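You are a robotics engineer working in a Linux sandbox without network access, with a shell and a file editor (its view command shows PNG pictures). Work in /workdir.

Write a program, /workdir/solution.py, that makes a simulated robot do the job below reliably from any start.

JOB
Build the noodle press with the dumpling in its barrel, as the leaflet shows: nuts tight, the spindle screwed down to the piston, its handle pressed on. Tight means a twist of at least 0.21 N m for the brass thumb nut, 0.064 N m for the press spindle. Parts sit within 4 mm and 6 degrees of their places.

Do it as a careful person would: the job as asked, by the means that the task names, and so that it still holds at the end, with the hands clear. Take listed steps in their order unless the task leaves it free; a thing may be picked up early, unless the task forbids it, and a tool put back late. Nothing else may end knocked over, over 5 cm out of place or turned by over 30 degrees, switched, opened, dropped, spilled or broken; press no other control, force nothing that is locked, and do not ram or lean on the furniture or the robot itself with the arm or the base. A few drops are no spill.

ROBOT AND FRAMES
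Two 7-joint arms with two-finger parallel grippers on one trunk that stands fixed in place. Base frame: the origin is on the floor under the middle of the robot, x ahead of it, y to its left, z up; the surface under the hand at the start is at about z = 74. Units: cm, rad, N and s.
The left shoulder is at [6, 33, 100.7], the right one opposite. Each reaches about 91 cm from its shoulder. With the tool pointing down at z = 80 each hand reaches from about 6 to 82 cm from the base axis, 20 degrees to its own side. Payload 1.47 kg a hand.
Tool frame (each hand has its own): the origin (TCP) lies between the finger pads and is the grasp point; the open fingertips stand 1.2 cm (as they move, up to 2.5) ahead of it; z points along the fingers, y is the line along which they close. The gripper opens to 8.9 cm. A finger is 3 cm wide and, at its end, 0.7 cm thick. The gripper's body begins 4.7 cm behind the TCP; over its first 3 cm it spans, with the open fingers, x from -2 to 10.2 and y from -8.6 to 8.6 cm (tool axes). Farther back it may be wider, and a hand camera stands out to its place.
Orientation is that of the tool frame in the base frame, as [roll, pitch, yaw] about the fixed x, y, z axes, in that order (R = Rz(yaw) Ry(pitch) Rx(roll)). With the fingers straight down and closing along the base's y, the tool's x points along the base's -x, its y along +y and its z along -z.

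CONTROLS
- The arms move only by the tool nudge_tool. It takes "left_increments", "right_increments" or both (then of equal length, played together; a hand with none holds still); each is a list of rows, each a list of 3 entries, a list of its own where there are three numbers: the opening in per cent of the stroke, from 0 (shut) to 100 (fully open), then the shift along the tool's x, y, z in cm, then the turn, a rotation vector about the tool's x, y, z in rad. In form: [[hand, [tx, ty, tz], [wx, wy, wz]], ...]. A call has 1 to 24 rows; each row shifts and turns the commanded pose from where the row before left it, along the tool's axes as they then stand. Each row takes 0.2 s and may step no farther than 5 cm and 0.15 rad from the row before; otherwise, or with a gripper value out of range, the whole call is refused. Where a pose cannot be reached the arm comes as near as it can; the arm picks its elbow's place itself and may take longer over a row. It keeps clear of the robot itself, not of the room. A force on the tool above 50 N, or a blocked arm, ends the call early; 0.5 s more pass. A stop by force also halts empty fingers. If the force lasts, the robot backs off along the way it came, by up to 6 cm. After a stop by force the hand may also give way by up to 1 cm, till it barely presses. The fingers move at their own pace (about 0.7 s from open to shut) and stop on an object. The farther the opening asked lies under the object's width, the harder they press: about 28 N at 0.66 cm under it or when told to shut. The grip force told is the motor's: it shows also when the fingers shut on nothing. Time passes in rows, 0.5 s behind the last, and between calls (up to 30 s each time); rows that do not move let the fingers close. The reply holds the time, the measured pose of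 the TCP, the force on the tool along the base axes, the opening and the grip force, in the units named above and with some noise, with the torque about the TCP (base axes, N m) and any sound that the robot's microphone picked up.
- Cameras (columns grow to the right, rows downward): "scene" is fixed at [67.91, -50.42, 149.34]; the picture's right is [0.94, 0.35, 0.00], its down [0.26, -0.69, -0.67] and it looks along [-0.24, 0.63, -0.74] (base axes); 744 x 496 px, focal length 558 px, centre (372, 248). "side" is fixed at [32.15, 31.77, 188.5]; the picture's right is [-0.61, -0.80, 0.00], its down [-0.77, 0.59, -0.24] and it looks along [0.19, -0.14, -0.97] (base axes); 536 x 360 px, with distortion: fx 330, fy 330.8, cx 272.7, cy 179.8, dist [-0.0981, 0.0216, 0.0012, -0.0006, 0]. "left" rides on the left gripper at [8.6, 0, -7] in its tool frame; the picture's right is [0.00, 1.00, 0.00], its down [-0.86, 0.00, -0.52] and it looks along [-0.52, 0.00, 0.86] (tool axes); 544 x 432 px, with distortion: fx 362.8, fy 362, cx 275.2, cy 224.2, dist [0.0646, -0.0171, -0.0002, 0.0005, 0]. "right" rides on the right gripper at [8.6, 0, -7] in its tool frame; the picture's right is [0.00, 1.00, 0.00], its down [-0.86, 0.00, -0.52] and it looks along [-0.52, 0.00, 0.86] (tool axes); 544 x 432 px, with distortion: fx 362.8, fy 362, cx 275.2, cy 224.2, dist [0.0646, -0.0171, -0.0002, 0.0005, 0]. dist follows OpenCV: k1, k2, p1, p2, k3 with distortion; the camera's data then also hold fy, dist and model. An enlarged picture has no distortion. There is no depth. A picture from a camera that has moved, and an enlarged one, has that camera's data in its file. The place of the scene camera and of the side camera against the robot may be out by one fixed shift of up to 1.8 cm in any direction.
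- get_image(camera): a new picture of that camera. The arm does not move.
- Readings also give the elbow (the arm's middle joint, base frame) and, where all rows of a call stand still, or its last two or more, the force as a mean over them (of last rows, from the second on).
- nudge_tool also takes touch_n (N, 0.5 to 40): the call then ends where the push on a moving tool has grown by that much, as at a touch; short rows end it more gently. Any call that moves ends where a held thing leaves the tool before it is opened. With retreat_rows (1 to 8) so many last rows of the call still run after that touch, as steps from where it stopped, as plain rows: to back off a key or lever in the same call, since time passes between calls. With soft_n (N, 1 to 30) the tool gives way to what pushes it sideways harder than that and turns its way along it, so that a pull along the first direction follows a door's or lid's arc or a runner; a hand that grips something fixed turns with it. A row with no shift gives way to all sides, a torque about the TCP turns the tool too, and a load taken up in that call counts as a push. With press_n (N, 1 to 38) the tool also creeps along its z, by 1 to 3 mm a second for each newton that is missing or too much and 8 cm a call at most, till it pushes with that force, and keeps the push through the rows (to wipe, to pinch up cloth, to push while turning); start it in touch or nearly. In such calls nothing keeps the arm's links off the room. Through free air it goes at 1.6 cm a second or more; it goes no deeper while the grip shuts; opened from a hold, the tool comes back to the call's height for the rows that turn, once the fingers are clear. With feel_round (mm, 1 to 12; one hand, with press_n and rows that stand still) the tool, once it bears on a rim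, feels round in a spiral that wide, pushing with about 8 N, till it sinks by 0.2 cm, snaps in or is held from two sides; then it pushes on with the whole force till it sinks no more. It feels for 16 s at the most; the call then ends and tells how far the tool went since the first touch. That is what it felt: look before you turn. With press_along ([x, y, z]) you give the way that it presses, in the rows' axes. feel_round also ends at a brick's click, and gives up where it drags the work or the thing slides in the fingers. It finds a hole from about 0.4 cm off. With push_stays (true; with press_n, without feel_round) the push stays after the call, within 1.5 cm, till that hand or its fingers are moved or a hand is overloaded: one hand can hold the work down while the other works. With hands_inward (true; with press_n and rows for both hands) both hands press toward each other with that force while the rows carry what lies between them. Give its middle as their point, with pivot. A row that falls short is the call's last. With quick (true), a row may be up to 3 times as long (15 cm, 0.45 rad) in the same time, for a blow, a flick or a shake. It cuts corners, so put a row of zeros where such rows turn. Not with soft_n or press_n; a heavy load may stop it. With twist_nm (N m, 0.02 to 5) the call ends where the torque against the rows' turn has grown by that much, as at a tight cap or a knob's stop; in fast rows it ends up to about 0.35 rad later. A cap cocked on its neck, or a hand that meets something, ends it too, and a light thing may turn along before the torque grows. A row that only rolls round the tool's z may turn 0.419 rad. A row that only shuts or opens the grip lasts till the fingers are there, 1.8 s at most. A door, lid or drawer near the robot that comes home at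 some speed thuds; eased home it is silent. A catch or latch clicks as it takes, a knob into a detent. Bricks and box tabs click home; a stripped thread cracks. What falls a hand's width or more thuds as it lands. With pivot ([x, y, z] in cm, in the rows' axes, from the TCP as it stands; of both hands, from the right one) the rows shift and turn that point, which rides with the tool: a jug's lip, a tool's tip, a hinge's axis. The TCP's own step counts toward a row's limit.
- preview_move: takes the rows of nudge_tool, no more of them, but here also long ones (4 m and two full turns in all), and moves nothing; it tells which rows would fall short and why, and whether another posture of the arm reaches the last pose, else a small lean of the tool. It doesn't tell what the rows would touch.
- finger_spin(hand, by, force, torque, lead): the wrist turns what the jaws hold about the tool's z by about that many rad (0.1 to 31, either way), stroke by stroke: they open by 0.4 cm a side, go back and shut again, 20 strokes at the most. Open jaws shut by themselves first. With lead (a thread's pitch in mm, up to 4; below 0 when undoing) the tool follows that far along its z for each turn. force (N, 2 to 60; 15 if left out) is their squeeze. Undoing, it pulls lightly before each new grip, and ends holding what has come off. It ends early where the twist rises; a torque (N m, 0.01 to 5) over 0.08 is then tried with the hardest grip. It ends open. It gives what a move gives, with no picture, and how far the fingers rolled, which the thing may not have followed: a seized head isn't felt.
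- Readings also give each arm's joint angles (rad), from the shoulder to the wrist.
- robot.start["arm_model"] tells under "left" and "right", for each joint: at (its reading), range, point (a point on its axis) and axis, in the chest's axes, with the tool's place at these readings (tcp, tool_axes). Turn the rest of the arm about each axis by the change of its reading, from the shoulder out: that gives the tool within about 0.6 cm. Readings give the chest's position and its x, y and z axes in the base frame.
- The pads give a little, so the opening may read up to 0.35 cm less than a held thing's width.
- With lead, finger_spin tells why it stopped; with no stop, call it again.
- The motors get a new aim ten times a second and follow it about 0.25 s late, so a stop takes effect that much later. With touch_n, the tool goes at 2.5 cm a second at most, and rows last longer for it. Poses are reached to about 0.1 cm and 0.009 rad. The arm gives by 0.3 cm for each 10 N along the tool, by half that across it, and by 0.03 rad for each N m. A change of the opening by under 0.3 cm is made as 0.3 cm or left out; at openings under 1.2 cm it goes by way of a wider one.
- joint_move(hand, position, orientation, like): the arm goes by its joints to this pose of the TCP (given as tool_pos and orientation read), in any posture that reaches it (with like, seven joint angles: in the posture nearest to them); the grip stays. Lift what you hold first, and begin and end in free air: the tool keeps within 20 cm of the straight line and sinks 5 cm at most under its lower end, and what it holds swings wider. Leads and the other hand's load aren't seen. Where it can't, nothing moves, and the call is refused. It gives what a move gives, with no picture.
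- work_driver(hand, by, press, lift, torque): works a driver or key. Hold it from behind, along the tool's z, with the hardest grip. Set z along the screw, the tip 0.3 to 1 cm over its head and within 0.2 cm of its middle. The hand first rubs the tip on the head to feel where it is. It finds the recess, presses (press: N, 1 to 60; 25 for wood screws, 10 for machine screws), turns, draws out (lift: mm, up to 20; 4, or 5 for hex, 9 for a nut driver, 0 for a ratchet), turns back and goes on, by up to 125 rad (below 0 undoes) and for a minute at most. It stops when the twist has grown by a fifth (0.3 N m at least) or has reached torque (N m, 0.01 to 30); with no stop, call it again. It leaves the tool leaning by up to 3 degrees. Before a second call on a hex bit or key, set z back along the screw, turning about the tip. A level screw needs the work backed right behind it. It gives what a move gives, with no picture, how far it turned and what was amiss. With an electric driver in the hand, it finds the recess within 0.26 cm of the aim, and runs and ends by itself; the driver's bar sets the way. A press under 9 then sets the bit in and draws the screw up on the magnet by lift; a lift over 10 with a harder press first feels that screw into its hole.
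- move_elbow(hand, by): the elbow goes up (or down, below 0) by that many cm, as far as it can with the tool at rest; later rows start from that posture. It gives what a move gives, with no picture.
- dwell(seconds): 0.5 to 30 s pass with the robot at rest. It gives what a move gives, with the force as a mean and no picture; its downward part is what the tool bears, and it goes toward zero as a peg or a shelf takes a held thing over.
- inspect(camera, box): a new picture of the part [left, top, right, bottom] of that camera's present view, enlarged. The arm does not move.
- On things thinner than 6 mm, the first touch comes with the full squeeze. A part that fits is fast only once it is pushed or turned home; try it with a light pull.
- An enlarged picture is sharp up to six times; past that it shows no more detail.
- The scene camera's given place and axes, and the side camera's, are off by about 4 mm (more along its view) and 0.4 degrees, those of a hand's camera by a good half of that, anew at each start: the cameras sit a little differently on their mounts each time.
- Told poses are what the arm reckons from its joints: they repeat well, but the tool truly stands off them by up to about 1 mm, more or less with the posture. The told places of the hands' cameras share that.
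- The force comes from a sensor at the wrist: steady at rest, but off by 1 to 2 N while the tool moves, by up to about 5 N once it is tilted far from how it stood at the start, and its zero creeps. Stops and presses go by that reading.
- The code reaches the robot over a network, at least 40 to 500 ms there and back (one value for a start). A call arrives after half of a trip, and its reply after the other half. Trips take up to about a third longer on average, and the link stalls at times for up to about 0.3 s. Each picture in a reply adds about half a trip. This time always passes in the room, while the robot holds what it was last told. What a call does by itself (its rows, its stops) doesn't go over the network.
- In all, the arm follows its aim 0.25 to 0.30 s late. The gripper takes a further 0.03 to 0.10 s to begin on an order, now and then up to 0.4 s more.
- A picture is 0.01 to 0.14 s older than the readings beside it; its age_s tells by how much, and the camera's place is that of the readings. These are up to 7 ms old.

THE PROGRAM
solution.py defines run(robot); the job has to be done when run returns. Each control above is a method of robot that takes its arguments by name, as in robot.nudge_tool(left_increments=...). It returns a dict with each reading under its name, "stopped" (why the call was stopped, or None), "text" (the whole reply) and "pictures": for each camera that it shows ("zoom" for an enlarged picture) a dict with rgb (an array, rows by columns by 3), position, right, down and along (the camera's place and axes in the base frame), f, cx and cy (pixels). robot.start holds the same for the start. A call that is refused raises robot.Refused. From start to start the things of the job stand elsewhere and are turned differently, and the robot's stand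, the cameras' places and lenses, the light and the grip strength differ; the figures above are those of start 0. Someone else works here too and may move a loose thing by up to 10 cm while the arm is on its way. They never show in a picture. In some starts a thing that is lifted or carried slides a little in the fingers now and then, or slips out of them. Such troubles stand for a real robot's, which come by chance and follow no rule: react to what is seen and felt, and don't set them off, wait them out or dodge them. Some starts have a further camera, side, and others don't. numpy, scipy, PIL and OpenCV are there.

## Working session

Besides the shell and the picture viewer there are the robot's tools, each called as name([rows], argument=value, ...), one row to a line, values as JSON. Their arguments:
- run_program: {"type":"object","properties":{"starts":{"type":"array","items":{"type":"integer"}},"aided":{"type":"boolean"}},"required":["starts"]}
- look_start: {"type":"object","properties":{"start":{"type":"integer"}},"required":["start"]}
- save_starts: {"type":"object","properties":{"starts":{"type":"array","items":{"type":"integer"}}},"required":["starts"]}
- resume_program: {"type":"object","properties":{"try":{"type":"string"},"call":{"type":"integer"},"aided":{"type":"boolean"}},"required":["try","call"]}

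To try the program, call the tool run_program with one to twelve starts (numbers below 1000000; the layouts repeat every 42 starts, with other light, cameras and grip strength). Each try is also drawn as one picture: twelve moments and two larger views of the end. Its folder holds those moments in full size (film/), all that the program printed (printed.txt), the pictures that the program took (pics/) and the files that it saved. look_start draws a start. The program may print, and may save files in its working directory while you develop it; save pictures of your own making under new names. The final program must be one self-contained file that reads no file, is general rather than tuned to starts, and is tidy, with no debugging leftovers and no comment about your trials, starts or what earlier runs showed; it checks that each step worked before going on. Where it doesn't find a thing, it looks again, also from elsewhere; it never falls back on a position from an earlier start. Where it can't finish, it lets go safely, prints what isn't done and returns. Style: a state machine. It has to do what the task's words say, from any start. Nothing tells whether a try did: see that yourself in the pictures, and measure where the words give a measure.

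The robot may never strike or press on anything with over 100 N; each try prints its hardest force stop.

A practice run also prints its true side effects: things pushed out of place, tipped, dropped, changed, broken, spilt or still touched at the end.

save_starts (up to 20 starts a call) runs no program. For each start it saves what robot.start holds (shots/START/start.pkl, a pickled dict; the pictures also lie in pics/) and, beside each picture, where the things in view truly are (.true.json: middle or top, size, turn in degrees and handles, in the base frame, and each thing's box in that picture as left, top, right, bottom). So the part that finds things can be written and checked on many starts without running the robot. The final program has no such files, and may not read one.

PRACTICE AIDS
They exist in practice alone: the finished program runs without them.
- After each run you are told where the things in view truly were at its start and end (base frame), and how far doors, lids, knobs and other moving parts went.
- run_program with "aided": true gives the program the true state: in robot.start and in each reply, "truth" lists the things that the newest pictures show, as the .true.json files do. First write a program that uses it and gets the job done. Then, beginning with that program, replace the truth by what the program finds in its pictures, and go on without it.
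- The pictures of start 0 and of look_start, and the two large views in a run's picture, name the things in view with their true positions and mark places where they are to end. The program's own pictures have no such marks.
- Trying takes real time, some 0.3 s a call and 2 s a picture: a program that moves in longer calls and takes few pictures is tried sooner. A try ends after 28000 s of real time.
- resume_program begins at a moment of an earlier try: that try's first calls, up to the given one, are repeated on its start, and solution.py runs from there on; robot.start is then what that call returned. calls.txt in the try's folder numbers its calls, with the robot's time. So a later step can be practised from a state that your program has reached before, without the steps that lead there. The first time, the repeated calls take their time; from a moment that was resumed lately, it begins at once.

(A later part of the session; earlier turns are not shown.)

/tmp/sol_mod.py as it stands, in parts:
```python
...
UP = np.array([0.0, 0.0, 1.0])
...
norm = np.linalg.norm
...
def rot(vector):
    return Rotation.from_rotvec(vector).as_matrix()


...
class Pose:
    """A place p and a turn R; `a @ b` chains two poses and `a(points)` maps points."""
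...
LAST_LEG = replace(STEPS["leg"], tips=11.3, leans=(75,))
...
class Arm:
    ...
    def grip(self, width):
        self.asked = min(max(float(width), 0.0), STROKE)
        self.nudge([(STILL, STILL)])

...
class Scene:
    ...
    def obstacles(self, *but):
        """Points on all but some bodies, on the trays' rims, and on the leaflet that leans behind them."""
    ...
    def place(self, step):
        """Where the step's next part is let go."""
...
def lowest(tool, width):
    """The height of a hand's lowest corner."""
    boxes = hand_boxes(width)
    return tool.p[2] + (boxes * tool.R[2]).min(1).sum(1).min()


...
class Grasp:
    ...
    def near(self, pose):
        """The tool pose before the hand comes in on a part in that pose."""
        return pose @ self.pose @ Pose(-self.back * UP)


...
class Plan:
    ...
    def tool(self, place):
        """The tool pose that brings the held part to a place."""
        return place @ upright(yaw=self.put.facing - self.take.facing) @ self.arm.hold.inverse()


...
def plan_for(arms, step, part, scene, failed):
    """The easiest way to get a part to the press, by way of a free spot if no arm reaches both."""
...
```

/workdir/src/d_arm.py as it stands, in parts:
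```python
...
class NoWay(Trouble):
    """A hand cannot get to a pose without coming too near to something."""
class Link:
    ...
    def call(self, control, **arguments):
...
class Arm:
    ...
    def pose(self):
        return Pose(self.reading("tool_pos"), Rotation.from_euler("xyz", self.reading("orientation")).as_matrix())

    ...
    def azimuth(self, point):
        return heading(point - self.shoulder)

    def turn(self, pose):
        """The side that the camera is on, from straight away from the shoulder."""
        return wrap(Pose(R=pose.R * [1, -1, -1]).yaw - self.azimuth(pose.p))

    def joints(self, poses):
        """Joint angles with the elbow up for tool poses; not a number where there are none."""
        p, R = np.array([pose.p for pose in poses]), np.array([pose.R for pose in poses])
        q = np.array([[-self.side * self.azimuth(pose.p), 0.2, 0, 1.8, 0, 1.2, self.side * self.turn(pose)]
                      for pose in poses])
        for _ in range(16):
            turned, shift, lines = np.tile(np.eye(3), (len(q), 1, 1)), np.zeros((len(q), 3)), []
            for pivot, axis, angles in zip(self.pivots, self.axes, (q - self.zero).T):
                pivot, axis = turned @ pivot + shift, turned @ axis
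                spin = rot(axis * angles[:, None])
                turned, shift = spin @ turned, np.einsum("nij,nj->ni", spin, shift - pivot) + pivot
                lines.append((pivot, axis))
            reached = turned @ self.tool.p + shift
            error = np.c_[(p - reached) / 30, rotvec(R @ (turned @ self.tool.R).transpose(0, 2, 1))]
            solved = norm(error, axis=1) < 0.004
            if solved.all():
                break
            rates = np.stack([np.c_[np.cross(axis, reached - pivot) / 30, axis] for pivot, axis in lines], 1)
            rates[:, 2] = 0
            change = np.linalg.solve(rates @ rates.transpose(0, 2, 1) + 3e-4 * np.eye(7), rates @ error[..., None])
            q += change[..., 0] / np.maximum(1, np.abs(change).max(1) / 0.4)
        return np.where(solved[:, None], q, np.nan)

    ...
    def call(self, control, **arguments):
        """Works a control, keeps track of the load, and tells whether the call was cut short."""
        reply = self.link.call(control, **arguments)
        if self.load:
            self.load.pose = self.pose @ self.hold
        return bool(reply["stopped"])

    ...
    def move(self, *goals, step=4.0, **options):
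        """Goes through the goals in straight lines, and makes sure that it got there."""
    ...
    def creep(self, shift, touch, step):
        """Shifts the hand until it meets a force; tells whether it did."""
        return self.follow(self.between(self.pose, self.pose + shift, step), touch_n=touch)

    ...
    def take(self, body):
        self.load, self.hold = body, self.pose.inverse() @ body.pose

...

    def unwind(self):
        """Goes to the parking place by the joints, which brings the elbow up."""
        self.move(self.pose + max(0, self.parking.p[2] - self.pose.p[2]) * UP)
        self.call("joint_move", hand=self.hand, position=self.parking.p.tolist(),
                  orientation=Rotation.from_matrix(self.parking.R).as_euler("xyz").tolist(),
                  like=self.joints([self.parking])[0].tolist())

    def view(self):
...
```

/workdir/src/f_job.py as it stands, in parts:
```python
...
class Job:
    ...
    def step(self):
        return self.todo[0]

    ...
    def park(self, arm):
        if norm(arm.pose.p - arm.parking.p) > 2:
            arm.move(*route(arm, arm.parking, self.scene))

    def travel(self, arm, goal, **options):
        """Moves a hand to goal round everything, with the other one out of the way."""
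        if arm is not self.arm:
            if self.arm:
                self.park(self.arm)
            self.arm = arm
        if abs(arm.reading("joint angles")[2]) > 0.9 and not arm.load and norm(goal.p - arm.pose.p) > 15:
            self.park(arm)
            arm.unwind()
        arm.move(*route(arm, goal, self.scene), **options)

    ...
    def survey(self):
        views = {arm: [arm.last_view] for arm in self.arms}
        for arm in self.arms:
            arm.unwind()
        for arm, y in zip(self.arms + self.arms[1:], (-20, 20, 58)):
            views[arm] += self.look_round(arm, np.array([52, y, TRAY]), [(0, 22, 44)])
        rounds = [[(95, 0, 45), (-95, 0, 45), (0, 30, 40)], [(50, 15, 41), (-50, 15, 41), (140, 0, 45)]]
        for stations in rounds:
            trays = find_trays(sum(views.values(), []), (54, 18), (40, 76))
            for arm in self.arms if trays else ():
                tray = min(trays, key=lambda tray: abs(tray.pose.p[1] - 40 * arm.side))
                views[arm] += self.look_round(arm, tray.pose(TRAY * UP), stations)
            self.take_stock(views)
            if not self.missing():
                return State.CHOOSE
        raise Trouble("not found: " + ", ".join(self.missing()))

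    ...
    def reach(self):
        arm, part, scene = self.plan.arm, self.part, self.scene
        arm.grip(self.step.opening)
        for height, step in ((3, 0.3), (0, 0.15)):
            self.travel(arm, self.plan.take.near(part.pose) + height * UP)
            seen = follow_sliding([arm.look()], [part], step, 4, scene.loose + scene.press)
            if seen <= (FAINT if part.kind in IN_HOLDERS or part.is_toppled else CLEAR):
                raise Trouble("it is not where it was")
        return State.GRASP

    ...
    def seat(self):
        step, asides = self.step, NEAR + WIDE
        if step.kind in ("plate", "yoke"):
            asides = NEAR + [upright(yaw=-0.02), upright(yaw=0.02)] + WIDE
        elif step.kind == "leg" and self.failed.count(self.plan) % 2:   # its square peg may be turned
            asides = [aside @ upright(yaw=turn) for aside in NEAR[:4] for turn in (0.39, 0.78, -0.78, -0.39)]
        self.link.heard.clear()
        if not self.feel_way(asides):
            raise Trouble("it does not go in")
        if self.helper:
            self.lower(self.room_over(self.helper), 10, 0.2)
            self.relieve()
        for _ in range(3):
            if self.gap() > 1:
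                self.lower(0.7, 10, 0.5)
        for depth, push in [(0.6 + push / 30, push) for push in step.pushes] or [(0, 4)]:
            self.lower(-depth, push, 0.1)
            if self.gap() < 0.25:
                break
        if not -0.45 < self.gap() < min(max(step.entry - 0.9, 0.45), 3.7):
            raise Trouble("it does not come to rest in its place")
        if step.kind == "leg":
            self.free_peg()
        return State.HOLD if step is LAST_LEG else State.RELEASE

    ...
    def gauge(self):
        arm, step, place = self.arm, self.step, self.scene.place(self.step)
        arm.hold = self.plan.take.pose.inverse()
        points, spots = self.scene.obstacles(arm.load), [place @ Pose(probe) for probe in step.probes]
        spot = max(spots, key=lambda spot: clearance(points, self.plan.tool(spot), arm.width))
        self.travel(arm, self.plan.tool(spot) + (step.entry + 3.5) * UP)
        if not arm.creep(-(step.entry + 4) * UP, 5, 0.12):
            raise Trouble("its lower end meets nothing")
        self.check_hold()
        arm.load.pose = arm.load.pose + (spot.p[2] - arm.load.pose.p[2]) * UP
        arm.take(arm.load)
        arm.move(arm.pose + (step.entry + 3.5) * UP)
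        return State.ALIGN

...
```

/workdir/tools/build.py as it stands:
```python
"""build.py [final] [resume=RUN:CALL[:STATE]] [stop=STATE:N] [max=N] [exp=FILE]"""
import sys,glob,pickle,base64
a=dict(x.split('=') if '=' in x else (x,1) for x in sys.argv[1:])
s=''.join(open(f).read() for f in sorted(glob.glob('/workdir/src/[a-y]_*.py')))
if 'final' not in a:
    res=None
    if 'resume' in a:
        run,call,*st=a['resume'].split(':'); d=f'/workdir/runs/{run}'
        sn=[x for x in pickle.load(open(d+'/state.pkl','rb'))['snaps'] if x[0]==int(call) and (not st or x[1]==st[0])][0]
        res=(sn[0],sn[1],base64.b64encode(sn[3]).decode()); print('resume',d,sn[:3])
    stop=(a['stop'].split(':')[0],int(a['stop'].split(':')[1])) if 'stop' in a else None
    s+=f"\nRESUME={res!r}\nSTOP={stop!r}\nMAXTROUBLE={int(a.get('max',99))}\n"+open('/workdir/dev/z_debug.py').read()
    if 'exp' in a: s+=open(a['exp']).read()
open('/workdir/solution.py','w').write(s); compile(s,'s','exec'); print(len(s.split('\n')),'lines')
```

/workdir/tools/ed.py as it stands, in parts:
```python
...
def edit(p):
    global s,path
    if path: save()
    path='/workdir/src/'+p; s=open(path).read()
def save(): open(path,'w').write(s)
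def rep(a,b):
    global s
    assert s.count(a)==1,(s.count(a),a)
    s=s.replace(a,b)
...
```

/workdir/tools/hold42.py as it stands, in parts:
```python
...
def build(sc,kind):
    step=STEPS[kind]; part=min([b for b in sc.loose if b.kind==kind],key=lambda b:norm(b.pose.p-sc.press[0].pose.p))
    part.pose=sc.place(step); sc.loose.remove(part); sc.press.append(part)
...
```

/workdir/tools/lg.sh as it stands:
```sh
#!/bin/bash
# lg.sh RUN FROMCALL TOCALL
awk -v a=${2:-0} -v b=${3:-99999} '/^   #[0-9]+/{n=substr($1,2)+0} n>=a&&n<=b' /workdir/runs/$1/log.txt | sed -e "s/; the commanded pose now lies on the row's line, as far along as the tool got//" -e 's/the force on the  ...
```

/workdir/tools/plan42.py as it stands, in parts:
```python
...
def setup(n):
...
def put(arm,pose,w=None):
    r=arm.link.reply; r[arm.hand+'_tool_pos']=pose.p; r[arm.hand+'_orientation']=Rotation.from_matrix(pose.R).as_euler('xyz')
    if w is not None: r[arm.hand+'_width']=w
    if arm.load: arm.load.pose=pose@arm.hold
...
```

```bash
cd /workdir; cat > /tmp/e2.py <<'E'
import ed
from ed import edit,rep,save
edit('d_arm.py')
rep('''    def joints(self, poses):
        """Joint angles with the elbow up for tool poses; not a number where there are none."""
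''','''    def joints(self, poses, out=0.0):
        """Joint angles for tool poses, with the elbow up or turned out that far; not a number where there are none."""
''')
rep('''        q = np.array([[-self.side * self.azimuth(pose.p), 0.2, 0, 1.8, 0, 1.2, self.side * self.turn(pose)]
''','''        q = np.array([[-self.side * self.azimuth(pose.p) - out, 0.2, out, 1.8, 0, 1.2, self.side * self.turn(pose)]
''')
rep('''    def unwind(self):
        """Goes to the parking place by the joints, which brings the elbow up."""
        self.move(self.pose + max(0, self.parking.p[2] - self.pose.p[2]) * UP)
        self.call("joint_move", hand=self.hand, position=self.parking.p.tolist(),
                  orientation=Rotation.from_matrix(self.parking.R).as_euler("xyz").tolist(),
                  like=self.joints([self.parking])[0].tolist())
''','''    def sweep(self, goal, out=0.0):
        """Goes by the joints, as high as it parks, to above goal; the elbow ends up, or turned out that far."""
        start, goal = (pose + max(0, self.parking.p[2] - pose.p[2]) * UP for pose in (self.pose, goal))
        like = self.joints([goal], out)[0]
        if np.isnan(like).any():
            raise NoWay(f"the {self.hand} arm has no posture for it")
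        self.move(start)
        self.call("joint_move", hand=self.hand, position=goal.p.tolist(), like=like.tolist(),
                  orientation=Rotation.from_matrix(goal.R).as_euler("xyz").tolist())
''')
edit('f_job.py')
rep('''            self.park(arm)
            arm.unwind()
''','''            self.park(arm)
            arm.sweep(arm.parking)
''')
rep('''        for arm in self.arms:
            arm.unwind()
''','''        for arm in self.arms:
            arm.sweep(arm.parking)
''')
rep('''        if not arm.creep(-(step.entry + 4) * UP, 5, 0.12):''','''        if not arm.creep(-(step.entry + 5) * UP, 5, 0.12):''')
rep('''for turn in (0.39, 0.78, -0.78, -0.39)]''','''for turn in (0, 0.39, 0.78, -0.78, -0.39)]''')
save()
E
PYTHONPATH=tools:$PYTHONPATH python3 /tmp/e2.py; grep -n "unwind" src/*.py; python3 tools/build.py final; head -12 tools/vis.py
cat > /tmp/q10.py <<'E'
from hold42 import *
np.set_printoptions(precision=2,suppress=True,linewidth=200)
def fk(a,q):
    T=Pose(); lines=[]
    turned,shift=np.eye(3),np.zeros(3)
    for pv,ax,an in zip(a.pivots,a.axes,q-a.zero):
        pv,ax=turned@pv+shift,turned@ax; sp=rot(ax*an); turned,shift=sp@turned,sp@(shift-pv)+pv; lines.append(pv)
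    return Pose(turned@a.tool.p+shift,turned@a.tool.R),lines
for n in map(int,sys.argv[2:]):
    out=float(sys.argv[1])
    link,arms,sc=setup(n); L,R=arms
    for a in arms: put(a,a.parking)
    for k in ('dish','leg','leg'): build(sc,k)
    leg=[b for b in sc.loose if b.kind=='leg'][0]
    pl=plan_for([R],LAST_LEG,leg,sc,[]); near=pl.take.near(leg.pose); high=near+(110-near.p[2])*UP
    q=R.joints([high,near,leg.pose@pl.take.pose,sc.place(LAST_LEG)@pl.put.pose],out); pts=sc.obstacles()
    s=''
    for q3 in (-0.9,0,0.9):
        q0=R.joints([R.parking],q3)[0]; P=[fk(R,q0+t*(q[0]-q0))[0] for t in np.linspace(0,1,15)]
        d=(high.p-R.parking.p); d/=norm(d)
        s+=f" dev {max(norm(np.cross(p.p-R.parking.p,d)) for p in P):.0f} low {min(lowest(p,5.5) for p in P):.0f} xmax {max(p.p[0] for p in P):.0f}"
    print(n,'high',q[0],'near q2',q[1,1].round(2),'put',q[3],'elbow',fk(R,q[2])[1][3],s)
E
PYTHONPATH=tools:$PYTHONPATH timeout 550 python3 /tmp/q10.py 0.9 3 7 10 1 25 2 4 5 6 8 34 38
```

```text
1929 lines
import sys,json,glob,os,time,importlib.util,pickle
import numpy as np,cv2
from PIL import Image
sys.path.insert(0,'/workdir/tools')
src=''.join(open(f).read() for f in sorted(glob.glob('/workdir/src/[a-y]_*.py')))
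open('/tmp/sol_mod.py','w').write(src)
sys.path.insert(0,'/tmp')
from sol_mod import *
import sol_mod as S
from mont import mont
np.set_printoptions(suppress=True,precision=3,linewidth=200)
CAMR=np.array([[0,1,0],[-0.8564,0,-0.5163],[-0.5163,0,0.8564]]).T
3 high [-0.87  0.11  0.9   2.01  1.55  0.86 -2.02] near q2 0.6 put [ 0.07  1.31  0.9   0.97  0.49  1.15 -1.85] elbow [ 29.44 -41.97 116.7 ]  dev 3 low 104 xmax 66 dev 4 low 104 xmax 66 dev 4 low 105 xmax 66
7 high [-1.19 -0.09  0.9   2.15  1.46  1.37 -2.06] near q2 0.46 put [-0.14  1.07  0.9   1.5   0.6   1.13 -2.04] elbow [ 23.67 -44.69 121.66]  dev 2 low 104 xmax 57 dev 3 low 103 xmax 57 dev 3 low 103 xmax 57
10 high [-1.06 -0.05  0.9   2.12  1.47  1.29 -2.05] near q2 0.49 put [-0.02  1.11  0.9   1.42  0.61  1.07 -2.01] elbow [ 25.46 -43.1  120.85]  dev 2 low 104 xmax 58 dev 3 low 103 xmax 58 dev 4 low 103 xmax 58
1 high [-1.25  0.23  0.9   1.92  1.23  1.27 -2.  ] near q2 0.67 put [-0.34  1.07  0.9   1.49  0.52  1.26 -2.05] elbow [ 23.37 -49.2  118.65]  dev 6 low 100 xmax 62 dev 5 low 101 xmax 62 dev 3 low 103 xmax 62
25 high [-1.06  0.27  0.9   1.88  1.39  0.86 -1.97] near q2 0.71 put [-0.3   1.17  0.9   1.29  0.55  1.12 -1.96] elbow [ 27.87 -47.13 115.14]  dev 4 low 102 xmax 69 dev 4 low 103 xmax 69 dev 2 low 105 xmax 69
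2 high [-1.08  0.13  0.9   2.    1.45  1.01 -2.01] near q2 0.61 put [-0.23  1.14  0.9   1.36  0.58  1.1  -1.98] elbow [ 26.72 -46.13 117.56]  dev 3 low 103 xmax 65 dev 3 low 103 xmax 65 dev 2 low 104 xmax 65
4 high [-1.08 -0.23  0.9   2.24  1.63  1.3  -2.04] near q2 0.38 put [-0.04  1.1   0.9   1.44  0.64  1.03 -2.02] elbow [ 24.8  -42.23 121.84]  dev 2 low 106 xmax 57 dev 2 low 105 xmax 57 dev 4 low 103 xmax 57
5 high [-0.95 -0.08  0.9   2.15  1.63  1.05 -2.03] near q2 0.48 put [ 0.01  1.21  0.9   1.2   0.56  1.06 -1.92] elbow [ 27.35 -41.98 119.4 ]  dev 2 low 106 xmax 61 dev 3 low 104 xmax 61 dev 4 low 104 xmax 61
6 high [-1.22  0.31  0.9   1.85  1.15  1.29 -1.98] near q2 0.72 put [-0.36  1.01  0.9   1.6   0.56  1.23 -2.09] elbow [ 23.69 -49.64 117.9 ]  dev 7 low 99 xmax 62 dev 6 low 100 xmax 62 dev 3 low 103 xmax 62
8 high [-1.17  0.14  0.9   1.99  1.33  1.23 -2.02] near q2 0.61 put [-0.23  1.11  0.9   1.41  0.53  1.21 -2.01] elbow [ 24.67 -47.13 119.07]  dev 4 low 102 xmax 62 dev 4 low 102 xmax 62 dev 3 low 103 xmax 62
34 high [-1.06  0.27  0.9   1.88  1.39  0.86 -1.97] near q2 0.71 put [-0.3   1.17  0.9   1.29  0.56  1.12 -1.96] elbow [ 27.87 -47.13 115.15]  dev 4 low 102 xmax 69 dev 4 low 103 xmax 69 dev 2 low 105 xmax 69
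38 high [-0.87  0.09  0.9   2.02  1.57  0.87 -2.02] near q2 0.59 put [ 0.03  1.26  0.9   1.09  0.54  1.05 -1.88] elbow [ 29.31 -41.9  116.93]  dev 3 low 105 xmax 65 dev 4 low 104 xmax 65 dev 4 low 105 xmax 65
```

```bash
cd /workdir; cat > /tmp/e3.py <<'E'
import ed
from ed import edit,rep,save
edit('f_job.py')
rep('''and not arm.load and norm(goal.p - arm.pose.p) > 15:''','''and not arm.load and norm((goal.p - arm.pose.p)[:2]) > 15:''')
rep('''        arm.grip(self.step.opening)
        for height, step in''','''        arm.grip(self.step.opening)
        if self.step is LAST_LEG:   # a level hand needs its elbow out
            self.travel(arm, arm.parking)
            arm.sweep(self.plan.take.near(part.pose), 0.9)
        for height, step in''')
save()
E
PYTHONPATH=tools:$PYTHONPATH python3 /tmp/e3.py; awk 'length>120{print FILENAME": "FNR}' src/*.py; sed -i 's/q{g(.joint angles.)\[\[2,3,6\]\]}/q{g("joint angles")[[0,1,2,3,6]]}/' dev/z_debug.py; grep -n "joint angles" dev/z_debug.py | cut -c150-330; python3 tools/build.py stop=CHOOSE:13 max=4; PYTHONPATH=tools:$PYTHONPATH timeout 550 python3 /tmp/q10.py 0.9 $(seq 9 41) | awk '{m=999; for(i=1;i<=NF;i++) if($i=="low"&&$(i+1)<m)m=$(i+1); printf "%s:%s%s ", $1, m, (/nan/?"NAN":"")}'
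```

```text
force')} t{g('ft_torque')} w{g('width')} g{g('gripper_force')} q{g("joint angles")[[0,1,2,3,6]]}", ' | '.join(extra)[:200] if control != 'get_image' else '')
2036 lines
9:102 10:103 11:100 12:102 13:104 14:102 15:103 16:103 17:102 18:104 19:102 20:103 21:102 22:102 23:102 24:104 25:102 26:103 27:103 28:102 29:100 30:102 31:102 32:104 33:102 34:102 35:102 36:103 37:104 38:104 39:103 40:102 41:104 
```

```bash
cd /workdir; sed -i "s/g(\"joint angles\")/g('joint angles')/" dev/z_debug.py; python3 tools/build.py stop=CHOOSE:13 max=4
```

```text
2036 lines
```

run_program(starts=[3,7,1,34,4,6], aided=true)

```text
start 3: the program ran to its end; ended at 347 s after 138 calls; force stops 0; side effects: none; picture: runs/074_start3/film.png
truly, at the start (base frame, cm): cast iron press foot middle [61.2, 25.0, 75.6], turned -90.0 degrees; catch dish middle [49.8, 46.4, 75.2], turned -92.0 degrees; three-cornered plate middle [51.7, 66.8, 74.8], turned -92.0 degrees; three-armed yoke middle [67.2, 66.3, 75.4], turned -92.0 degrees; press leg middle [72.3, 6.3, 84.4], turned -91.0 degrees; brass sleeve middle [62.8, 6.4, 79.1], turned -91.0 degrees; press leg middle [72.2, -1.2, 84.4], turned -91.0 degrees; brass sleeve middle [62.7, -1.1, 79.1], turned -91.0 degrees; press leg middle [72.1, -8.7, 84.4], turned -91.0 degrees; brass sleeve middle [62.6, -8.6, 79.1], turned -91.0 degrees; holed die cup middle [60.8, 45.0, 75.6], turned -92.0 degrees; press barrel middle [62.5, -18.1, 77.5], turned -91.0 degrees; rice dumpling middle [48.5, -18.0, 76.1], turned -91.0 degrees; press piston middle [54.1, -8.5, 77.0], turned -91.0 degrees; brass thumb nut middle [47.3, 6.5, 75.1], turned -91.0 degrees; brass thumb nut middle [47.2, -1.0, 75.1], turned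 -91.0 degrees
truly, at the end (base frame, cm): cast iron press foot middle [61.2, 25.0, 75.6], turned -90.0 degrees; catch dish middle [61.2, 24.9, 76.2], turned -77.0 degrees; three-cornered plate middle [63.0, 25.0, 83.6], turned -90.0 degrees; three-armed yoke middle [67.2, 66.3, 75.4], turned -92.0 degrees; press leg middle [68.4, 25.0, 85.4], turned -91.0 degrees; brass sleeve middle [62.8, 6.4, 79.1], turned -91.0 degrees; press leg middle [57.6, 31.2, 85.4], turned 30.0 degrees; brass sleeve middle [62.7, -1.1, 79.1], turned -91.0 degrees; press leg middle [57.6, 18.8, 85.4], turned -31.0 degrees; brass sleeve middle [62.6, -8.6, 79.1], turned -91.0 degrees; holed die cup middle [60.8, 45.0, 75.6], turned -92.0 degrees; press barrel middle [62.5, -18.1, 77.5], turned -91.0 degrees; rice dumpling middle [48.5, -18.0, 76.1], turned -91.0 degrees; press piston middle [54.1, -8.6, 77.0], turned -91.0 degrees; brass thumb nut middle [47.3, 6.5, 75.1], turned -91.0 degrees; brass thumb nut middle [47.2, -1.0, 75.1], turned -91.0 degrees
  long seat plate (call 133)
The noodle press is built.
clock 346.4 calls 138 left to do 13

start 7: the program ran to its end; ended at 334 s after 156 calls; force stops 0; side effects: none; picture: runs/074_start7/film.png
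truly, at the start (base frame, cm): cast iron press foot middle [51.2, 20.0, 75.6], turned -90.0 degrees; catch dish middle [40.7, 40.0, 75.2], turned -90.0 degrees; three-cornered plate middle [42.0, 60.5, 74.8], turned -90.0 degrees; three-armed yoke middle [57.5, 60.5, 75.4], turned -90.0 degrees; press leg middle [62.2, 1.5, 84.4], turned -90.0 degrees; brass sleeve middle [52.7, 1.5, 79.1], turned -90.0 degrees; press leg middle [62.2, -6.0, 84.4], turned -90.0 degrees; brass sleeve middle [52.7, -6.0, 79.1], turned -90.0 degrees; press leg middle [62.2, -13.5, 84.4], turned -90.0 degrees; brass sleeve middle [52.7, -13.5, 79.1], turned -90.0 degrees; holed die cup middle [51.7, 39.0, 75.6], turned -90.0 degrees; press barrel middle [52.7, -23.0, 77.5], turned -90.0 degrees; rice dumpling middle [38.7, -23.0, 76.1], turned -90.0 degrees; press piston middle [44.2, -13.5, 77.0], turned -90.0 degrees; brass thumb nut middle [37.2, 1.5, 75.1], turned -90.0 degrees; brass thumb nut middle [37.2, -6.0, 75.1], turned -90.0 degrees
truly, at the end (base frame, cm): cast iron press foot middle [51.2, 20.0, 75.6], turned -90.0 degrees; catch dish middle [51.3, 19.9, 76.2], turned -73.0 degrees; three-cornered plate middle [53.0, 20.0, 83.6], turned -90.0 degrees; three-armed yoke middle [57.5, 60.5, 75.4], turned -90.0 degrees; press leg middle [58.4, 20.0, 85.4], turned 0.0 degrees; brass sleeve middle [52.7, 1.5, 79.1], turned -90.0 degrees; press leg middle [47.6, 26.2, 85.4], turned -60.0 degrees; brass sleeve middle [52.7, -6.0, 79.1], turned -90.0 degrees; press leg middle [47.6, 13.7, 85.4], turned -30.0 degrees; brass sleeve middle [52.7, -13.5, 79.1], turned -90.0 degrees; holed die cup middle [51.7, 39.0, 75.6], turned -90.0 degrees; press barrel middle [52.7,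 -23.0, 77.5], turned -90.0 degrees; rice dumpling middle [38.7, -23.0, 76.1], turned -90.0 degrees; press piston middle [44.2, -13.5, 77.0], turned -90.0 degrees; brass thumb nut middle [37.2, 1.5, 75.1], turned -90.0 degrees; brass thumb nut middle [37.2, -6.0, 75.1], turned -90.0 degrees
  long seat leg (call 115)
  (call 143, SEAT)
plate: it does not come to rest in its place
  (call 151, SEAT)
plate: it is not in the fingers
The noodle press is built.
clock 333.5 calls 156 left to do 13

start 1: the program ran to its end; ended at 357 s after 143 calls; force stops 0; side effects: none; picture: runs/074_start1/film.png
truly, at the start (base frame, cm): cast iron press foot middle [56.2, 10.0, 75.6], turned -90.0 degrees; catch dish middle [45.7, 30.0, 75.2], turned -90.0 degrees; three-cornered plate middle [47.0, 50.5, 74.8], turned -90.0 degrees; three-armed yoke middle [62.5, 50.5, 75.4], turned -90.0 degrees; press leg middle [67.2, -8.5, 84.4], turned -90.0 degrees; brass sleeve middle [57.7, -8.5, 79.1], turned -90.0 degrees; press leg middle [67.2, -16.0, 84.4], turned -90.0 degrees; brass sleeve middle [57.7, -16.0, 79.1], turned -90.0 degrees; press leg middle [67.2, -23.5, 84.4], turned -90.0 degrees; brass sleeve middle [57.7, -23.5, 79.1], turned -90.0 degrees; holed die cup middle [56.7, 29.0, 75.6], turned -90.0 degrees; press barrel middle [57.7, -33.0, 77.5], turned -90.0 degrees; rice dumpling middle [43.7, -33.0, 76.1], turned -90.0 degrees; press piston middle [49.2, -23.5, 77.0], turned -90.0 degrees; brass thumb nut middle [42.2, -8.5, 75.1], turned -90.0 degrees; brass thumb nut middle [42.2, -16.0, 75.1], turned -90.0 degrees
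truly, at the end (base frame, cm): cast iron press foot middle [56.2, 10.0, 75.6], turned -90.0 degrees; catch dish middle [56.2, 10.0, 76.2], turned -91.0 degrees; three-cornered plate middle [58.0, 10.0, 83.6], turned -90.0 degrees; three-armed yoke middle [62.5, 50.5, 75.4], turned -90.0 degrees; press leg middle [63.4, 10.0, 85.4], turned -1.0 degrees; brass sleeve middle [57.7, -8.5, 79.1], turned -90.0 degrees; press leg middle [52.6, 16.3, 85.4], turned 29.0 degrees; brass sleeve middle [57.7, -16.0, 79.1], turned -90.0 degrees; press leg middle [52.6, 3.8, 85.4], turned -31.0 degrees; brass sleeve middle [57.7, -23.5, 79.1], turned -90.0 degrees; holed die cup middle [56.7, 29.0, 75.6], turned -90.0 degrees; press barrel middle [57.7, -33.0, 77.5], turned -90.0 degrees; rice dumpling middle [43.7, -33.0, 76.1], turned -90.0 degrees; press piston middle [49.2, -23.5, 77.0], turned -90.0 degrees; brass thumb nut middle [42.2, -8.5, 75.1], turned -90.0 degrees; brass thumb nut middle [42.2, -16.0, 75.1], turned -90.0 degrees
  long seat plate (call 137)
The noodle press is built.
clock 356.7 calls 143 left to do 13

start 34: the program ran to its end; ended at 378 s after 137 calls; force stops 0; side effects: none; picture: runs/074_start34/film.png
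truly, at the start (base frame, cm): cast iron press foot middle [66.2, 10.0, 75.6], turned -90.0 degrees; catch dish middle [54.7, 32.1, 75.2], turned -89.0 degrees; three-cornered plate middle [55.6, 52.7, 74.8], turned -89.0 degrees; three-armed yoke middle [71.1, 53.0, 75.4], turned -89.0 degrees; press leg middle [77.2, -8.5, 84.4], turned -90.0 degrees; brass sleeve middle [67.7, -8.5, 79.1], turned -90.0 degrees; press leg middle [77.2, -16.0, 84.4], turned -90.0 degrees; brass sleeve middle [67.7, -16.0, 79.1], turned -90.0 degrees; press leg middle [77.2, -23.5, 84.4], turned -90.0 degrees; brass sleeve middle [67.7, -23.5, 79.1], turned -90.0 degrees; holed die cup middle [65.8, 31.4, 75.6], turned -89.0 degrees; press barrel middle [67.7, -33.0, 77.5], turned -90.0 degrees; rice dumpling middle [53.7, -33.0, 76.1], turned -90.0 degrees; press piston middle [59.2, -23.5, 77.0], turned -90.0 degrees; brass thumb nut middle [52.2, -8.5, 75.1], turned -90.0 degrees; brass thumb nut middle [52.2, -16.0, 75.1], turned -90.0 degrees
truly, at the end (base frame, cm): cast iron press foot middle [66.2, 10.0, 75.6], turned -90.0 degrees; catch dish middle [66.2, 10.0, 76.2], turned -90.0 degrees; three-cornered plate middle [65.4, 11.6, 83.6], turned 30.0 degrees; three-armed yoke middle [71.1, 53.0, 75.4], turned -89.0 degrees; press leg middle [73.4, 10.0, 85.4], turned -1.0 degrees; brass sleeve middle [67.7, -8.5, 79.1], turned -90.0 degrees; press leg middle [62.6, 16.3, 85.4], turned -60.0 degrees; brass sleeve middle [67.7, -16.0, 79.1], turned -90.0 degrees; press leg middle [62.6, 3.8, 85.4], turned -30.0 degrees; brass sleeve middle [67.7, -23.5, 79.1], turned -90.0 degrees; holed die cup middle [65.8, 31.4, 75.6], turned -89.0 degrees; press barrel middle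 [67.7, -33.0, 77.5], turned -90.0 degrees; rice dumpling middle [53.7, -33.0, 76.1], turned -90.0 degrees; press piston middle [59.2, -23.5, 77.0], turned -90.0 degrees; brass thumb nut middle [52.2, -8.5, 75.1], turned -90.0 degrees; brass thumb nut middle [52.2, -16.0, 75.1], turned -90.0 degrees
  long seat plate (call 132)
The noodle press is built.
clock 377.6 calls 137 left to do 13

start 4: the program ran to its end; ended at 522 s after 207 calls; force stops 0; side effects: none; picture: runs/074_start4/film.png
truly, at the start (base frame, cm): cast iron press foot middle [51.2, 25.0, 75.6], turned -90.0 degrees; catch dish middle [41.4, 46.1, 75.2], turned -89.0 degrees; three-cornered plate middle [42.3, 66.6, 74.8], turned -89.0 degrees; three-armed yoke middle [57.8, 66.9, 75.4], turned -89.0 degrees; press leg middle [62.2, 6.5, 84.4], turned -90.0 degrees; brass sleeve middle [52.7, 6.5, 79.1], turned -90.0 degrees; press leg middle [62.2, -1.0, 84.4], turned -90.0 degrees; brass sleeve middle [52.7, -1.0, 79.1], turned -90.0 degrees; press leg middle [62.2, -8.5, 84.4], turned -90.0 degrees; brass sleeve middle [52.7, -8.5, 79.1], turned -90.0 degrees; holed die cup middle [52.4, 45.3, 75.6], turned -89.0 degrees; press barrel middle [52.7, -18.0, 77.5], turned -90.0 degrees; rice dumpling middle [38.7, -18.0, 76.1], turned -90.0 degrees; press piston middle [44.2, -8.5, 77.0], turned -90.0 degrees; brass thumb nut middle [37.2, 6.5, 75.1], turned -90.0 degrees; brass thumb nut middle [37.2, -1.0, 75.1], turned -90.0 degrees
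truly, at the end (base frame, cm): cast iron press foot middle [51.2, 25.0, 75.6], turned -90.0 degrees; catch dish middle [51.2, 25.1, 76.2], turned -73.0 degrees; three-cornered plate middle [53.1, 25.0, 83.6], turned -90.0 degrees; three-armed yoke middle [57.8, 66.9, 75.4], turned -89.0 degrees; press leg middle [58.4, 25.0, 85.4], turned -1.0 degrees; brass sleeve middle [52.7, 6.5, 79.1], turned -90.0 degrees; press leg middle [47.6, 31.2, 85.4], turned -61.0 degrees; brass sleeve middle [52.7, -1.0, 79.1], turned -90.0 degrees; press leg middle [47.6, 18.8, 85.4], turned -31.0 degrees; brass sleeve middle [52.7, -8.5, 79.1], turned -90.0 degrees; holed die cup middle [52.4, 45.3, 75.6], turned -89.0 degrees; press barrel middle [52.7, -18.0, 77.5], turned -90.0 degrees; rice dumpling middle [38.7, -18.0, 76.1], turned -90.0 degrees; press piston middle [44.2, -8.5, 77.0], turned -90.0 degrees; brass thumb nut middle [37.2, 6.5, 75.1], turned -90.0 degrees; brass thumb nut middle [37.2, -1.0, 75.1], turned -90.0 degrees
  (call 131, SEAT)
leg: it does not go in
  long seat leg (call 149)
  long seat leg (call 181)
  long seat plate (call 202)
The noodle press is built.
clock 522.1 calls 207 left to do 13

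start 6: the program ran to its end; ended at 327 s after 139 calls; force stops 0; side effects: none; picture: runs/074_start6/film.png
truly, at the start (base frame, cm): cast iron press foot middle [53.8, 10.1, 75.6], turned -92.0 degrees; catch dish middle [46.0, 30.4, 75.2], turned -89.0 degrees; three-cornered plate middle [46.9, 51.0, 74.8], turned -89.0 degrees; three-armed yoke middle [62.4, 51.3, 75.4], turned -89.0 degrees; press leg middle [67.2, -8.5, 84.4], turned -90.0 degrees; brass sleeve middle [57.7, -8.5, 79.1], turned -90.0 degrees; press leg middle [67.2, -16.0, 84.4], turned -90.0 degrees; brass sleeve middle [57.7, -16.0, 79.1], turned -90.0 degrees; press leg middle [67.2, -23.5, 84.4], turned -90.0 degrees; brass sleeve middle [57.7, -23.5, 79.1], turned -90.0 degrees; holed die cup middle [57.0, 29.7, 75.6], turned -89.0 degrees; press barrel middle [57.7, -33.0, 77.5], turned -90.0 degrees; rice dumpling middle [43.7, -33.0, 76.1], turned -90.0 degrees; press piston middle [49.2, -23.5, 77.0], turned -90.0 degrees; brass thumb nut middle [42.2, -8.5, 75.1], turned -90.0 degrees; brass thumb nut middle [42.2, -16.0, 75.1], turned -90.0 degrees
truly, at the end (base frame, cm): cast iron press foot middle [53.8, 10.1, 75.6], turned -92.0 degrees; catch dish middle [53.9, 10.1, 76.2], turned -90.0 degrees; three-cornered plate middle [55.5, 10.1, 83.6], turned -92.0 degrees; three-armed yoke middle [62.4, 51.3, 75.4], turned -89.0 degrees; press leg middle [61.0, 9.8, 85.4], turned -2.0 degrees; brass sleeve middle [57.7, -8.5, 79.1], turned -90.0 degrees; press leg middle [50.4, 16.5, 85.4], turned 27.0 degrees; brass sleeve middle [57.7, -16.0, 79.1], turned -90.0 degrees; press leg middle [50.0, 4.0, 85.4], turned -33.0 degrees; brass sleeve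 middle [57.7, -23.5, 79.1], turned -90.0 degrees; holed die cup middle [57.0, 29.7, 75.6], turned -89.0 degrees; press barrel middle [57.7, -33.0, 77.5], turned -90.0 degrees; rice dumpling middle [43.7, -33.0, 76.1], turned -90.0 degrees; press piston middle [49.2, -23.5, 77.0], turned -90.0 degrees; brass thumb nut middle [42.2, -8.5, 75.1], turned -90.0 degrees; brass thumb nut middle [42.2, -16.0, 75.1], turned -90.0 degrees
  long seat plate (call 134)
The noodle press is built.
clock 327.0 calls 139 left to do 13
```

```bash
cd /workdir; bash tools/lg.sh 074_start7 92 156 | cut -c1-200 | grep -v "^ *$" | awk '!/TRUE/ || /plate/'
```

```text
 #92 [193.2] R joint p[57.58 -24. 110.01] f[0. 0. 0.6] t[-0.08 0.04 -0.01] w5.47 g0.0 q[-1.1 -0.07 0.83 2.14 -2.06] 
 #93 [195.2] R nudge 7 p[57.61 -24.01 93.76] f[0.1 0.2 0.8] t[-0.1 0.05 0.] w5.47 g0.1 q[-1.01 0.35 0.83 2.23 -2.41] 
 track leg d[0.09 0.15 0.] r[0. 0. 0.] -> [62.31 -13.17 74.5] yaw 0.7 like 0.50
 #95 [196.6] R nudge 3 p[57.61 -23.88 90.75] f[0.1 0. 0.9] t[-0.11 0.05 0.01] w5.47 g0.0 q[-0.98 0.43 0.81 2.23 -2.49] 
 track leg d[0. 0.01 0.] r[0. 0. 0.] -> [62.32 -13.16 74.5] yaw 0.7 like 0.49
GRASP leg call 96 t 197 
 #97 [202.1] R nudge 24 {touch_n: 7} p[62.03 -14.04 87.89] f[0.2 0.3 0.6] t[-0.08 0.02 0.02] w5.47 g0.1 q[-0.72 0.64 0.83 2.08 -2.58] 
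 #98 [203.3] R nudge 1 p[62.03 -14.05 87.94] f[-0.3 0.4 0.8] t[-0.09 0.04 -0.01] w0.76 g28.0 q[-0.72 0.64 0.83 2.08 -2.58] 
 #99 [204.9] R nudge 5 p[61.97 -14.11 91.43] f[0. 0.1 -1.] t[-0.1 0.04 0.] w0.76 g27.7 q[-0.75 0.54 0.86 2.1 -2.5] 
GAUGE leg call 99 t 205 
 #100 [208.9] R nudge 13 p[45.62 14.27 94.02] f[-0.1 0.4 -0.8] t[-0.1 -0.08 0.01] w0.76 g27.5 q[-0.12 0.89 0.87 1.59 -2.05] 
 #101 [214.3] R nudge 24 {touch_n: 5} p[45.63 14.3 91.08] f[0.1 0.4 -0.6] t[-0.13 -0.09 0.05] w0.76 g27.8 q[-0.11 0.94 0.85 1.59 -2.09] 
 #102 [219.2] R nudge 24 {touch_n: 5} p[45.71 14.28 88.83] f[-0.1 -0.2 1.] t[-0.12 -0.09 0.01] w0.76 g27.9 q[-0.09 0.98 0.84 1.58 -2.11] stopped in row 22 : TOUCH
 #103 [221.0] R nudge 2 p[45.58 14.31 94.] f[0.1 0.3 -0.9] t[-0.1 -0.07 0.02] w0.76 g27.8 q[-0.12 0.9 0.88 1.59 -2.05] 
ALIGN leg call 103 t 221 
 #104 [223.4] R nudge 5 p[52.74 6.67 96.18] f[0.2 0.3 -1.] t[-0.07 -0.06 0.03] w0.76 g28.2 q[-0.2 0.95 0.83 1.37 -1.98] 
 track foot+ d[-0.04 0.37 -0.] r[0. 0. 1.09] -> [51.2 20.26 74.] yaw 1.2 like 0.58
 #106 [229.2] R nudge 24 {touch_n: 7} p[48.3 13.3 95.34] f[0.1 0.3 -0.6] t[-0.12 -0.09 0.03] w0.76 g28.0 q[-0.11 0.93 0.86 1.46 -1.99] 
 #107 [231.9] R nudge 10 {touch_n: 7} p[48.25 13.33 91.5] f[0. 0.3 -0.8] t[-0.11 -0.07 0.02] w0.76 g27.6 q[-0.1 1. 0.84 1.46 -2.04] 
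SEAT leg call 108 t 232 
 #109 [233.3] R nudge 3 {touch_n: 7} p[48.29 13.15 91.15] f[0.3 0.2 -0.7] t[-0.11 -0.07 0.05] w0.76 g27.5 q[-0.1 1. 0.84 1.46 -2.04] 
 #110 [236.0] R nudge 16 {touch_n: 5} p[48.38 13.11 90.65] f[0.1 -0.1 1.1] t[-0.13 -0.07 0.02] w0.76 g27.6 q[-0.09 1.02 0.83 1.46 -2.05] stopped in row 11 : TOUCH
 #111 [241.0] R nudge 22 {press_n: 2.5} p[48.22 13. 90.62] f[0.3 0.2 0.9] t[-0.15 -0.06 0.05] w0.76 g28.0 q[-0.18 0.94 0.88 1.65 -2.11] 
 #112 [242.7] R nudge 4 {touch_n: 7} p[48.26 13.14 91.09] f[0.1 0.1 -0.7] t[-0.11 -0.08 0.03] w0.76 g27.9 q[-0.1 1.01 0.84 1.45 -2.04] 
 #113 [246.3] R nudge 15 {touch_n: 5} p[48.2 13.17 89.73] f[-1.3 2.1 0.5] t[0.1 0.07 0.05] w0.76 g27.8 q[-0.09 1.04 0.84 1.45 -2.06] 
 #114 [249.3] R nudge 16 {touch_n: 4} p[48.23 13.15 88.93] f[-1. 1.4 1.1] t[0.01 0.04 0.05] w0.76 g27.7 q[-0.09 1.06 0.83 1.44 -2.06] stopped in row 12 : TOUCH
 #115 [251.1] R nudge 6 p[48.3 13.15 88.93] f[-1.2 1. 4.8] t[-0.1 -0.02 0.13] w0.76 g28.0 q[-0.06 1.08 0.82 1.38 -2.04] 
 gap 0.00
HOLD leg call 115 t 251 
CHOOSE plate call 115 t 251 
REACH plate call 115 t 251 left lean 0 facing 330->330 
 #116 [252.1] L nudge 1 p[44. 59.04 109.93] f[0.3 -0.2 -0.2] t[0.03 0.05 -0.01] w3.47 g0.0 q[-0.49 -0.06 -0.11 1.72 0.] 
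 #117 [254.9] L nudge 11 p[42.21 63.8 83.12] f[0.2 -0.7 0.] t[0.11 0.02 -0.02] w3.47 g0.0 q[-0.55 0.22 -0.15 2.2 -1.26] 
 TRUE three-cornered plate [42.0, 60.5, 74.8] -90.0 0 [74.4, 75.2]
 track plate d[-0.01 -0.02 -0.] r[0. 0. 0.03] -> [40.25 60.39 74.4] yaw 0.0 like 0.95
 #119 [256.3] L nudge 3 p[42.16 63.79 80.21] f[0.2 -0.1 0.4] t[0.02 0.04 -0.01] w3.47 g0.0 q[-0.56 0.28 -0.15 2.22 -1.28] 
 TRUE three-cornered plate [42.0, 60.5, 74.8] -90.0 0 [74.4, 75.2]
 track plate d[0. 0.04 -0.] r[0. 0. -0.04] -> [40.26 60.43 74.4] yaw -0.0 like 0.94
GRASP plate call 120 t 256 
 #121 [258.6] L nudge 8 {touch_n: 7} p[42.26 63.87 77.09] f[0.2 0. -0.2] t[0.01 0.02 -0.01] w3.47 g0.0 q[-0.56 0.35 -0.14 2.22 -1.29] 
 #122 [259.6] L nudge 1 p[42.24 63.87 77.1] f[0.5 0.7 -0.2] t[0.17 -0.13 0.03] w2.48 g27.8 q[-0.56 0.35 -0.14 2.22 -1.29] 
 #123 [261.2] L nudge 5 p[42.28 63.88 80.59] f[0.1 -0.5 -4.9] t[0.23 -0.08 -0.01] w2.48 g27.7 q[-0.55 0.27 -0.15 2.21 -1.27] 
ALIGN plate call 123 t 261 
 #124 [265.1] L nudge 15 p[56.11 29.09 104.71] f[0.1 -0.3 -4.7] t[0.2 -0.08 -0.01] w2.48 g27.9 q[-0.12 0.08 0.2 1.72 -0.42] 
 TRUE three-cornered plate [56.0, 25.7, 102.4] -88.0 1 [102.0, 102.9]
 track plate d[0. -0.07 0.] r[-0.07 0.04 0.34] -> [54.22 25.56 102.05] yaw 1.5 like 0.80
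 track foot+ d[0.06 -0.35 -0.] r[0. 0. -0.93] -> [51.26 19.92 74.] yaw 0.2 like 0.54
 fit leg+ d[0. -0. -0.] r[0. 0. 0.01] -> [58.46 19.94 75.5] top [58.46 19.94 95.4] yaw 0.2 like 0.56
 #126 [271.1] L nudge 24 {touch_n: 7} p[53.18 23.33 99.29] f[0.2 -0.3 -4.5] t[0.21 -0.06 -0.01] w2.48 g28.3 q[-0.05 0.03 0.26 1.94 -0.32] 
 #127 [271.9] L nudge 1 {touch_n: 7} p[53.18 23.36 98.97] f[0.2 -0.8 -4.4] t[0.28 -0.05 -0.01] w2.48 g28.3 q[-0.05 0.03 0.26 1.94 -0.32] 
 TRUE three-cornered plate [53.0, 20.0, 96.7] -90.0 0 [96.2, 97.1]
 track plate d[0.03 -0.05 -0.01] r[-0.03 -0.01 0.1] -> [51.24 19.85 96.27] yaw 0.2 like 0.82
SEAT plate call 128 t 272 
 #129 [273.4] L nudge 3 {touch_n: 7} p[53.22 23.39 98.57] f[0.1 -0.3 -4.8] t[0.19 -0.08 -0.01] w2.48 g28.0 q[-0.05 0.03 0.26 1.96 -0.31] 
 #130 [276.3] L nudge 15 {touch_n: 5} p[53.22 23.45 97.73] f[0.3 -0.1 -3.8] t[0.1 0.01 -0.02] w2.48 g28.0 q[-0.05 0.04 0.26 1.97 -0.32] stopped in row 12 : TOUCH
 #131 [277.9] L nudge 3 {touch_n: 7} p[53.35 23.39 98.6] f[0.5 -0.5 -4.7] t[0.23 -0.01 -0.01] w2.48 g28.0 q[-0.05 0.03 0.26 1.95 -0.31] 
 #132 [281.2] L nudge 15 {touch_n: 5} p[53.34 23.41 97.65] f[0.5 0.1 -3.3] t[0. 0.05 0.01] w2.48 g28.1 q[-0.05 0.04 0.26 1.97 -0.32] stopped in row 14 : TOUCH
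 #133 [282.9] L nudge 3 {touch_n: 7} p[53.11 23.52 98.67] f[0.6 -0.3 -4.1] t[0.18 -0.02 0.] w2.48 g27.9 q[-0.05 0.02 0.26 1.96 -0.32] 
 #134 [286.2] L nudge 16 {touch_n: 5} p[53.11 23.55 97.62] f[0.4 -0.2 -3.5] t[0.05 0.05 -0.03] w2.48 g27.9 q[-0.05 0.03 0.25 1.98 -0.32] stopped in row 14 : TOUCH
 #135 [289.5] L nudge 14 {touch_n: 10} p[53.13 23.57 95.83] f[0.1 0.5 -2.3] t[-0.01 0.02 -0.01] w2.52 g27.7 q[-0.05 0.05 0.25 2.01 -0.31] stopped in row 13 : TOUCH
 #136 [291.8] R nudge 6 p[55.15 4.98 91.82] f[0.2 0.3 0.7] t[-0.08 -0.07 0.05] w5.53 g0.0 q[-0.13 1.14 0.79 1.12 -1.98] 
 #137 [297.4] R nudge 24 p[46.96 -41.95 106.55] f[-0.1 0.4 0.8] t[-0.08 0.03 -0.02] w5.53 g0.0 q[-1.25 -0.65 0.73 2.26 -0.94] 
 #138 [299.9] R nudge 9 p[44.03 -58.96 110.15] f[0. 0.1 0.8] t[-0.01 -0.01 0.] w5.53 g0.1 q[-1.86 -0.15 1.16 1.72 -0.12] 
 #139 [301.2] L nudge 19 {touch_n: 10} p[53.18 23.5 95.83] f[0.6 -0.6 -2.7] t[0.08 -0.02 -0.02] w2.52 g28.0 q[-0.04 0.05 0.25 2.01 -0.31] stopped in row 3 : TOUCH
 #140 [302.4] L nudge 19 {touch_n: 10} p[53.2 23.54 95.83] f[0.4 0. -2.6] t[-0.06 0.15 -0.02] w2.52 g27.8 q[-0.04 0.05 0.25 2.01 -0.31] stopped in row 3 : TOUCH
 #141 [303.7] L nudge 19 {touch_n: 10} p[53.22 23.6 95.78] f[0.3 -0.8 -2.8] t[0.06 0.11 -0.03] w2.52 g27.8 q[-0.05 0.05 0.25 2.01 -0.31] stopped in row 3 : TOUCH
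 #142 [305.6] L nudge 24 {touch_n: 8} p[53.21 23.6 95.77] f[0.3 0.2 -2.4] t[0.06 0.07 0.] w2.52 g27.4 q[-0.05 0.05 0.25 2.02 -0.31] stopped in row 7 : TOUCH
 #143 [307.6] L nudge 24 {touch_n: 8} p[53.23 23.59 95.76] f[0.7 -0.1 -2.1] t[0.12 0.13 0.01] w2.52 g27.7 q[-0.04 0.05 0.25 2.01 -0.31] stopped in row 7 : TOUCH
TROUBLE it does not come to rest in its place
RECOVER plate call 143 t 308 
 #144 [309.8] L nudge 8 p[53.1 23.54 101.58] f[0.2 -0.4 -4.8] t[0.21 -0.05 -0.01] w2.52 g27.7 q[-0.04 0.01 0.25 1.89 -0.31] 
ALIGN plate call 144 t 310 
 #145 [311.2] L nudge 4 p[50.15 18.2 101.59] f[0.4 -0.3 -4.6] t[0.19 -0.02 -0.01] w2.52 g28.0 q[0.02 -0.04 0.3 1.94 -0.2] 
 TRUE three-cornered plate [50.0, 14.9, 99.8] -90.0 12 [97.4, 102.3]
 track plate d[-0.07 0.03 0.01] r[0.1 0.2 -0.04] -> [48.17 14.74 98.85] yaw 0.4 like 0.42
 track foot+ d[-0.01 -0.05 -0.] r[0. 0. -0.29] -> [51.25 19.86 74.] yaw -0.1 like 0.61
 fit leg+ d[0. -0.01 -0.] r[0. 0. -0.01] -> [58.45 19.84 75.5] top [58.45 19.84 95.4] yaw -0.1 like 0.62
 #147 [316.8] L nudge 22 {touch_n: 7} p[53.35 23.21 98.98] f[0.3 -0.2 -4.5] t[0.17 -0.03 0.] w2.52 g28.1 q[-0.04 0.03 0.24 1.94 -0.32] 
 TRUE three-cornered plate [53.2, 19.9, 97.2] -90.0 13 [94.7, 99.8]
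 track plate d[-0.01 0.01 -0.] r[0.18 0.32 0.04] -> [51.32 19.74 96.3] yaw -0.0 like 0.42
SEAT plate call 148 t 317 
 #149 [318.2] L nudge 3 {touch_n: 7} p[53.23 23.34 98.53] f[0.3 -0.1 -4.8] t[0.16 -0.05 0.] w2.52 g27.6 q[-0.04 0.02 0.24 1.96 -0.34] 
 #150 [322.1] L nudge 15 {touch_n: 5} p[53.24 23.33 97.08] f[0.3 -0.1 -4.6] t[0.19 -0.02 0.] w2.48 g28.1 q[-0.04 0.04 0.24 1.99 -0.33] 
 #151 [324.2] L nudge 21 {touch_n: 10} p[53.27 23.27 92.9] f[0.2 -0.2 -0.5] t[0.04 0.04 -0.01] w0.0 g22.6 q[-0.03 0.07 0.24 2.07 -0.32] stopped in row 9 : the held thing left the tool
TROUBLE it is not in the fingers
RECOVER plate call 151 t 324 
RELEASE plate call 151 t 324 
 #152 [326.4] L nudge 6 p[53.24 23.29 96.08] f[0.2 -0.7 -0.8] t[0.11 0.03 -0.01] w3.47 g0.1 q[-0.03 0.04 0.24 2.02 -0.33] 
CHECK plate call 152 t 326 
 TRUE three-cornered plate [53.0, 20.0, 83.6] -90.0 0 [83.2, 84.0]
 #154 [328.6] L nudge 7 p[52.47 17.9 107.06] f[0.6 -0.1 -1.5] t[-0.04 0.06 -0.02] w3.47 g0.1 q[0.01 -0.13 0.22 1.95 -0.84] 
 TRUE three-cornered plate [53.0, 20.0, 83.6] -90.0 0 [83.2, 84.0]
 track foot+ d[-0.04 0.02 -0.] r[0. 0. 0.27] -> [51.21 19.89 74.] yaw 0.2 like 0.77
 fit plate d[0.02 0.03 0.04] r[-0.08 0.18 -0.] -> [51.24 19.9 83.24] top [51.24 19.9 84.04] yaw 0.2 like 0.86
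FINISH cup call 155 t 329 
 #156 [333.5] L nudge 16 p[43.99 58.99 110.] f[0.7 -0.6 -0.4] t[0.09 0.09 -0.01] w3.47 g0.1 q[-0.46 -0.05 -0.14 1.72 0.01] 
```

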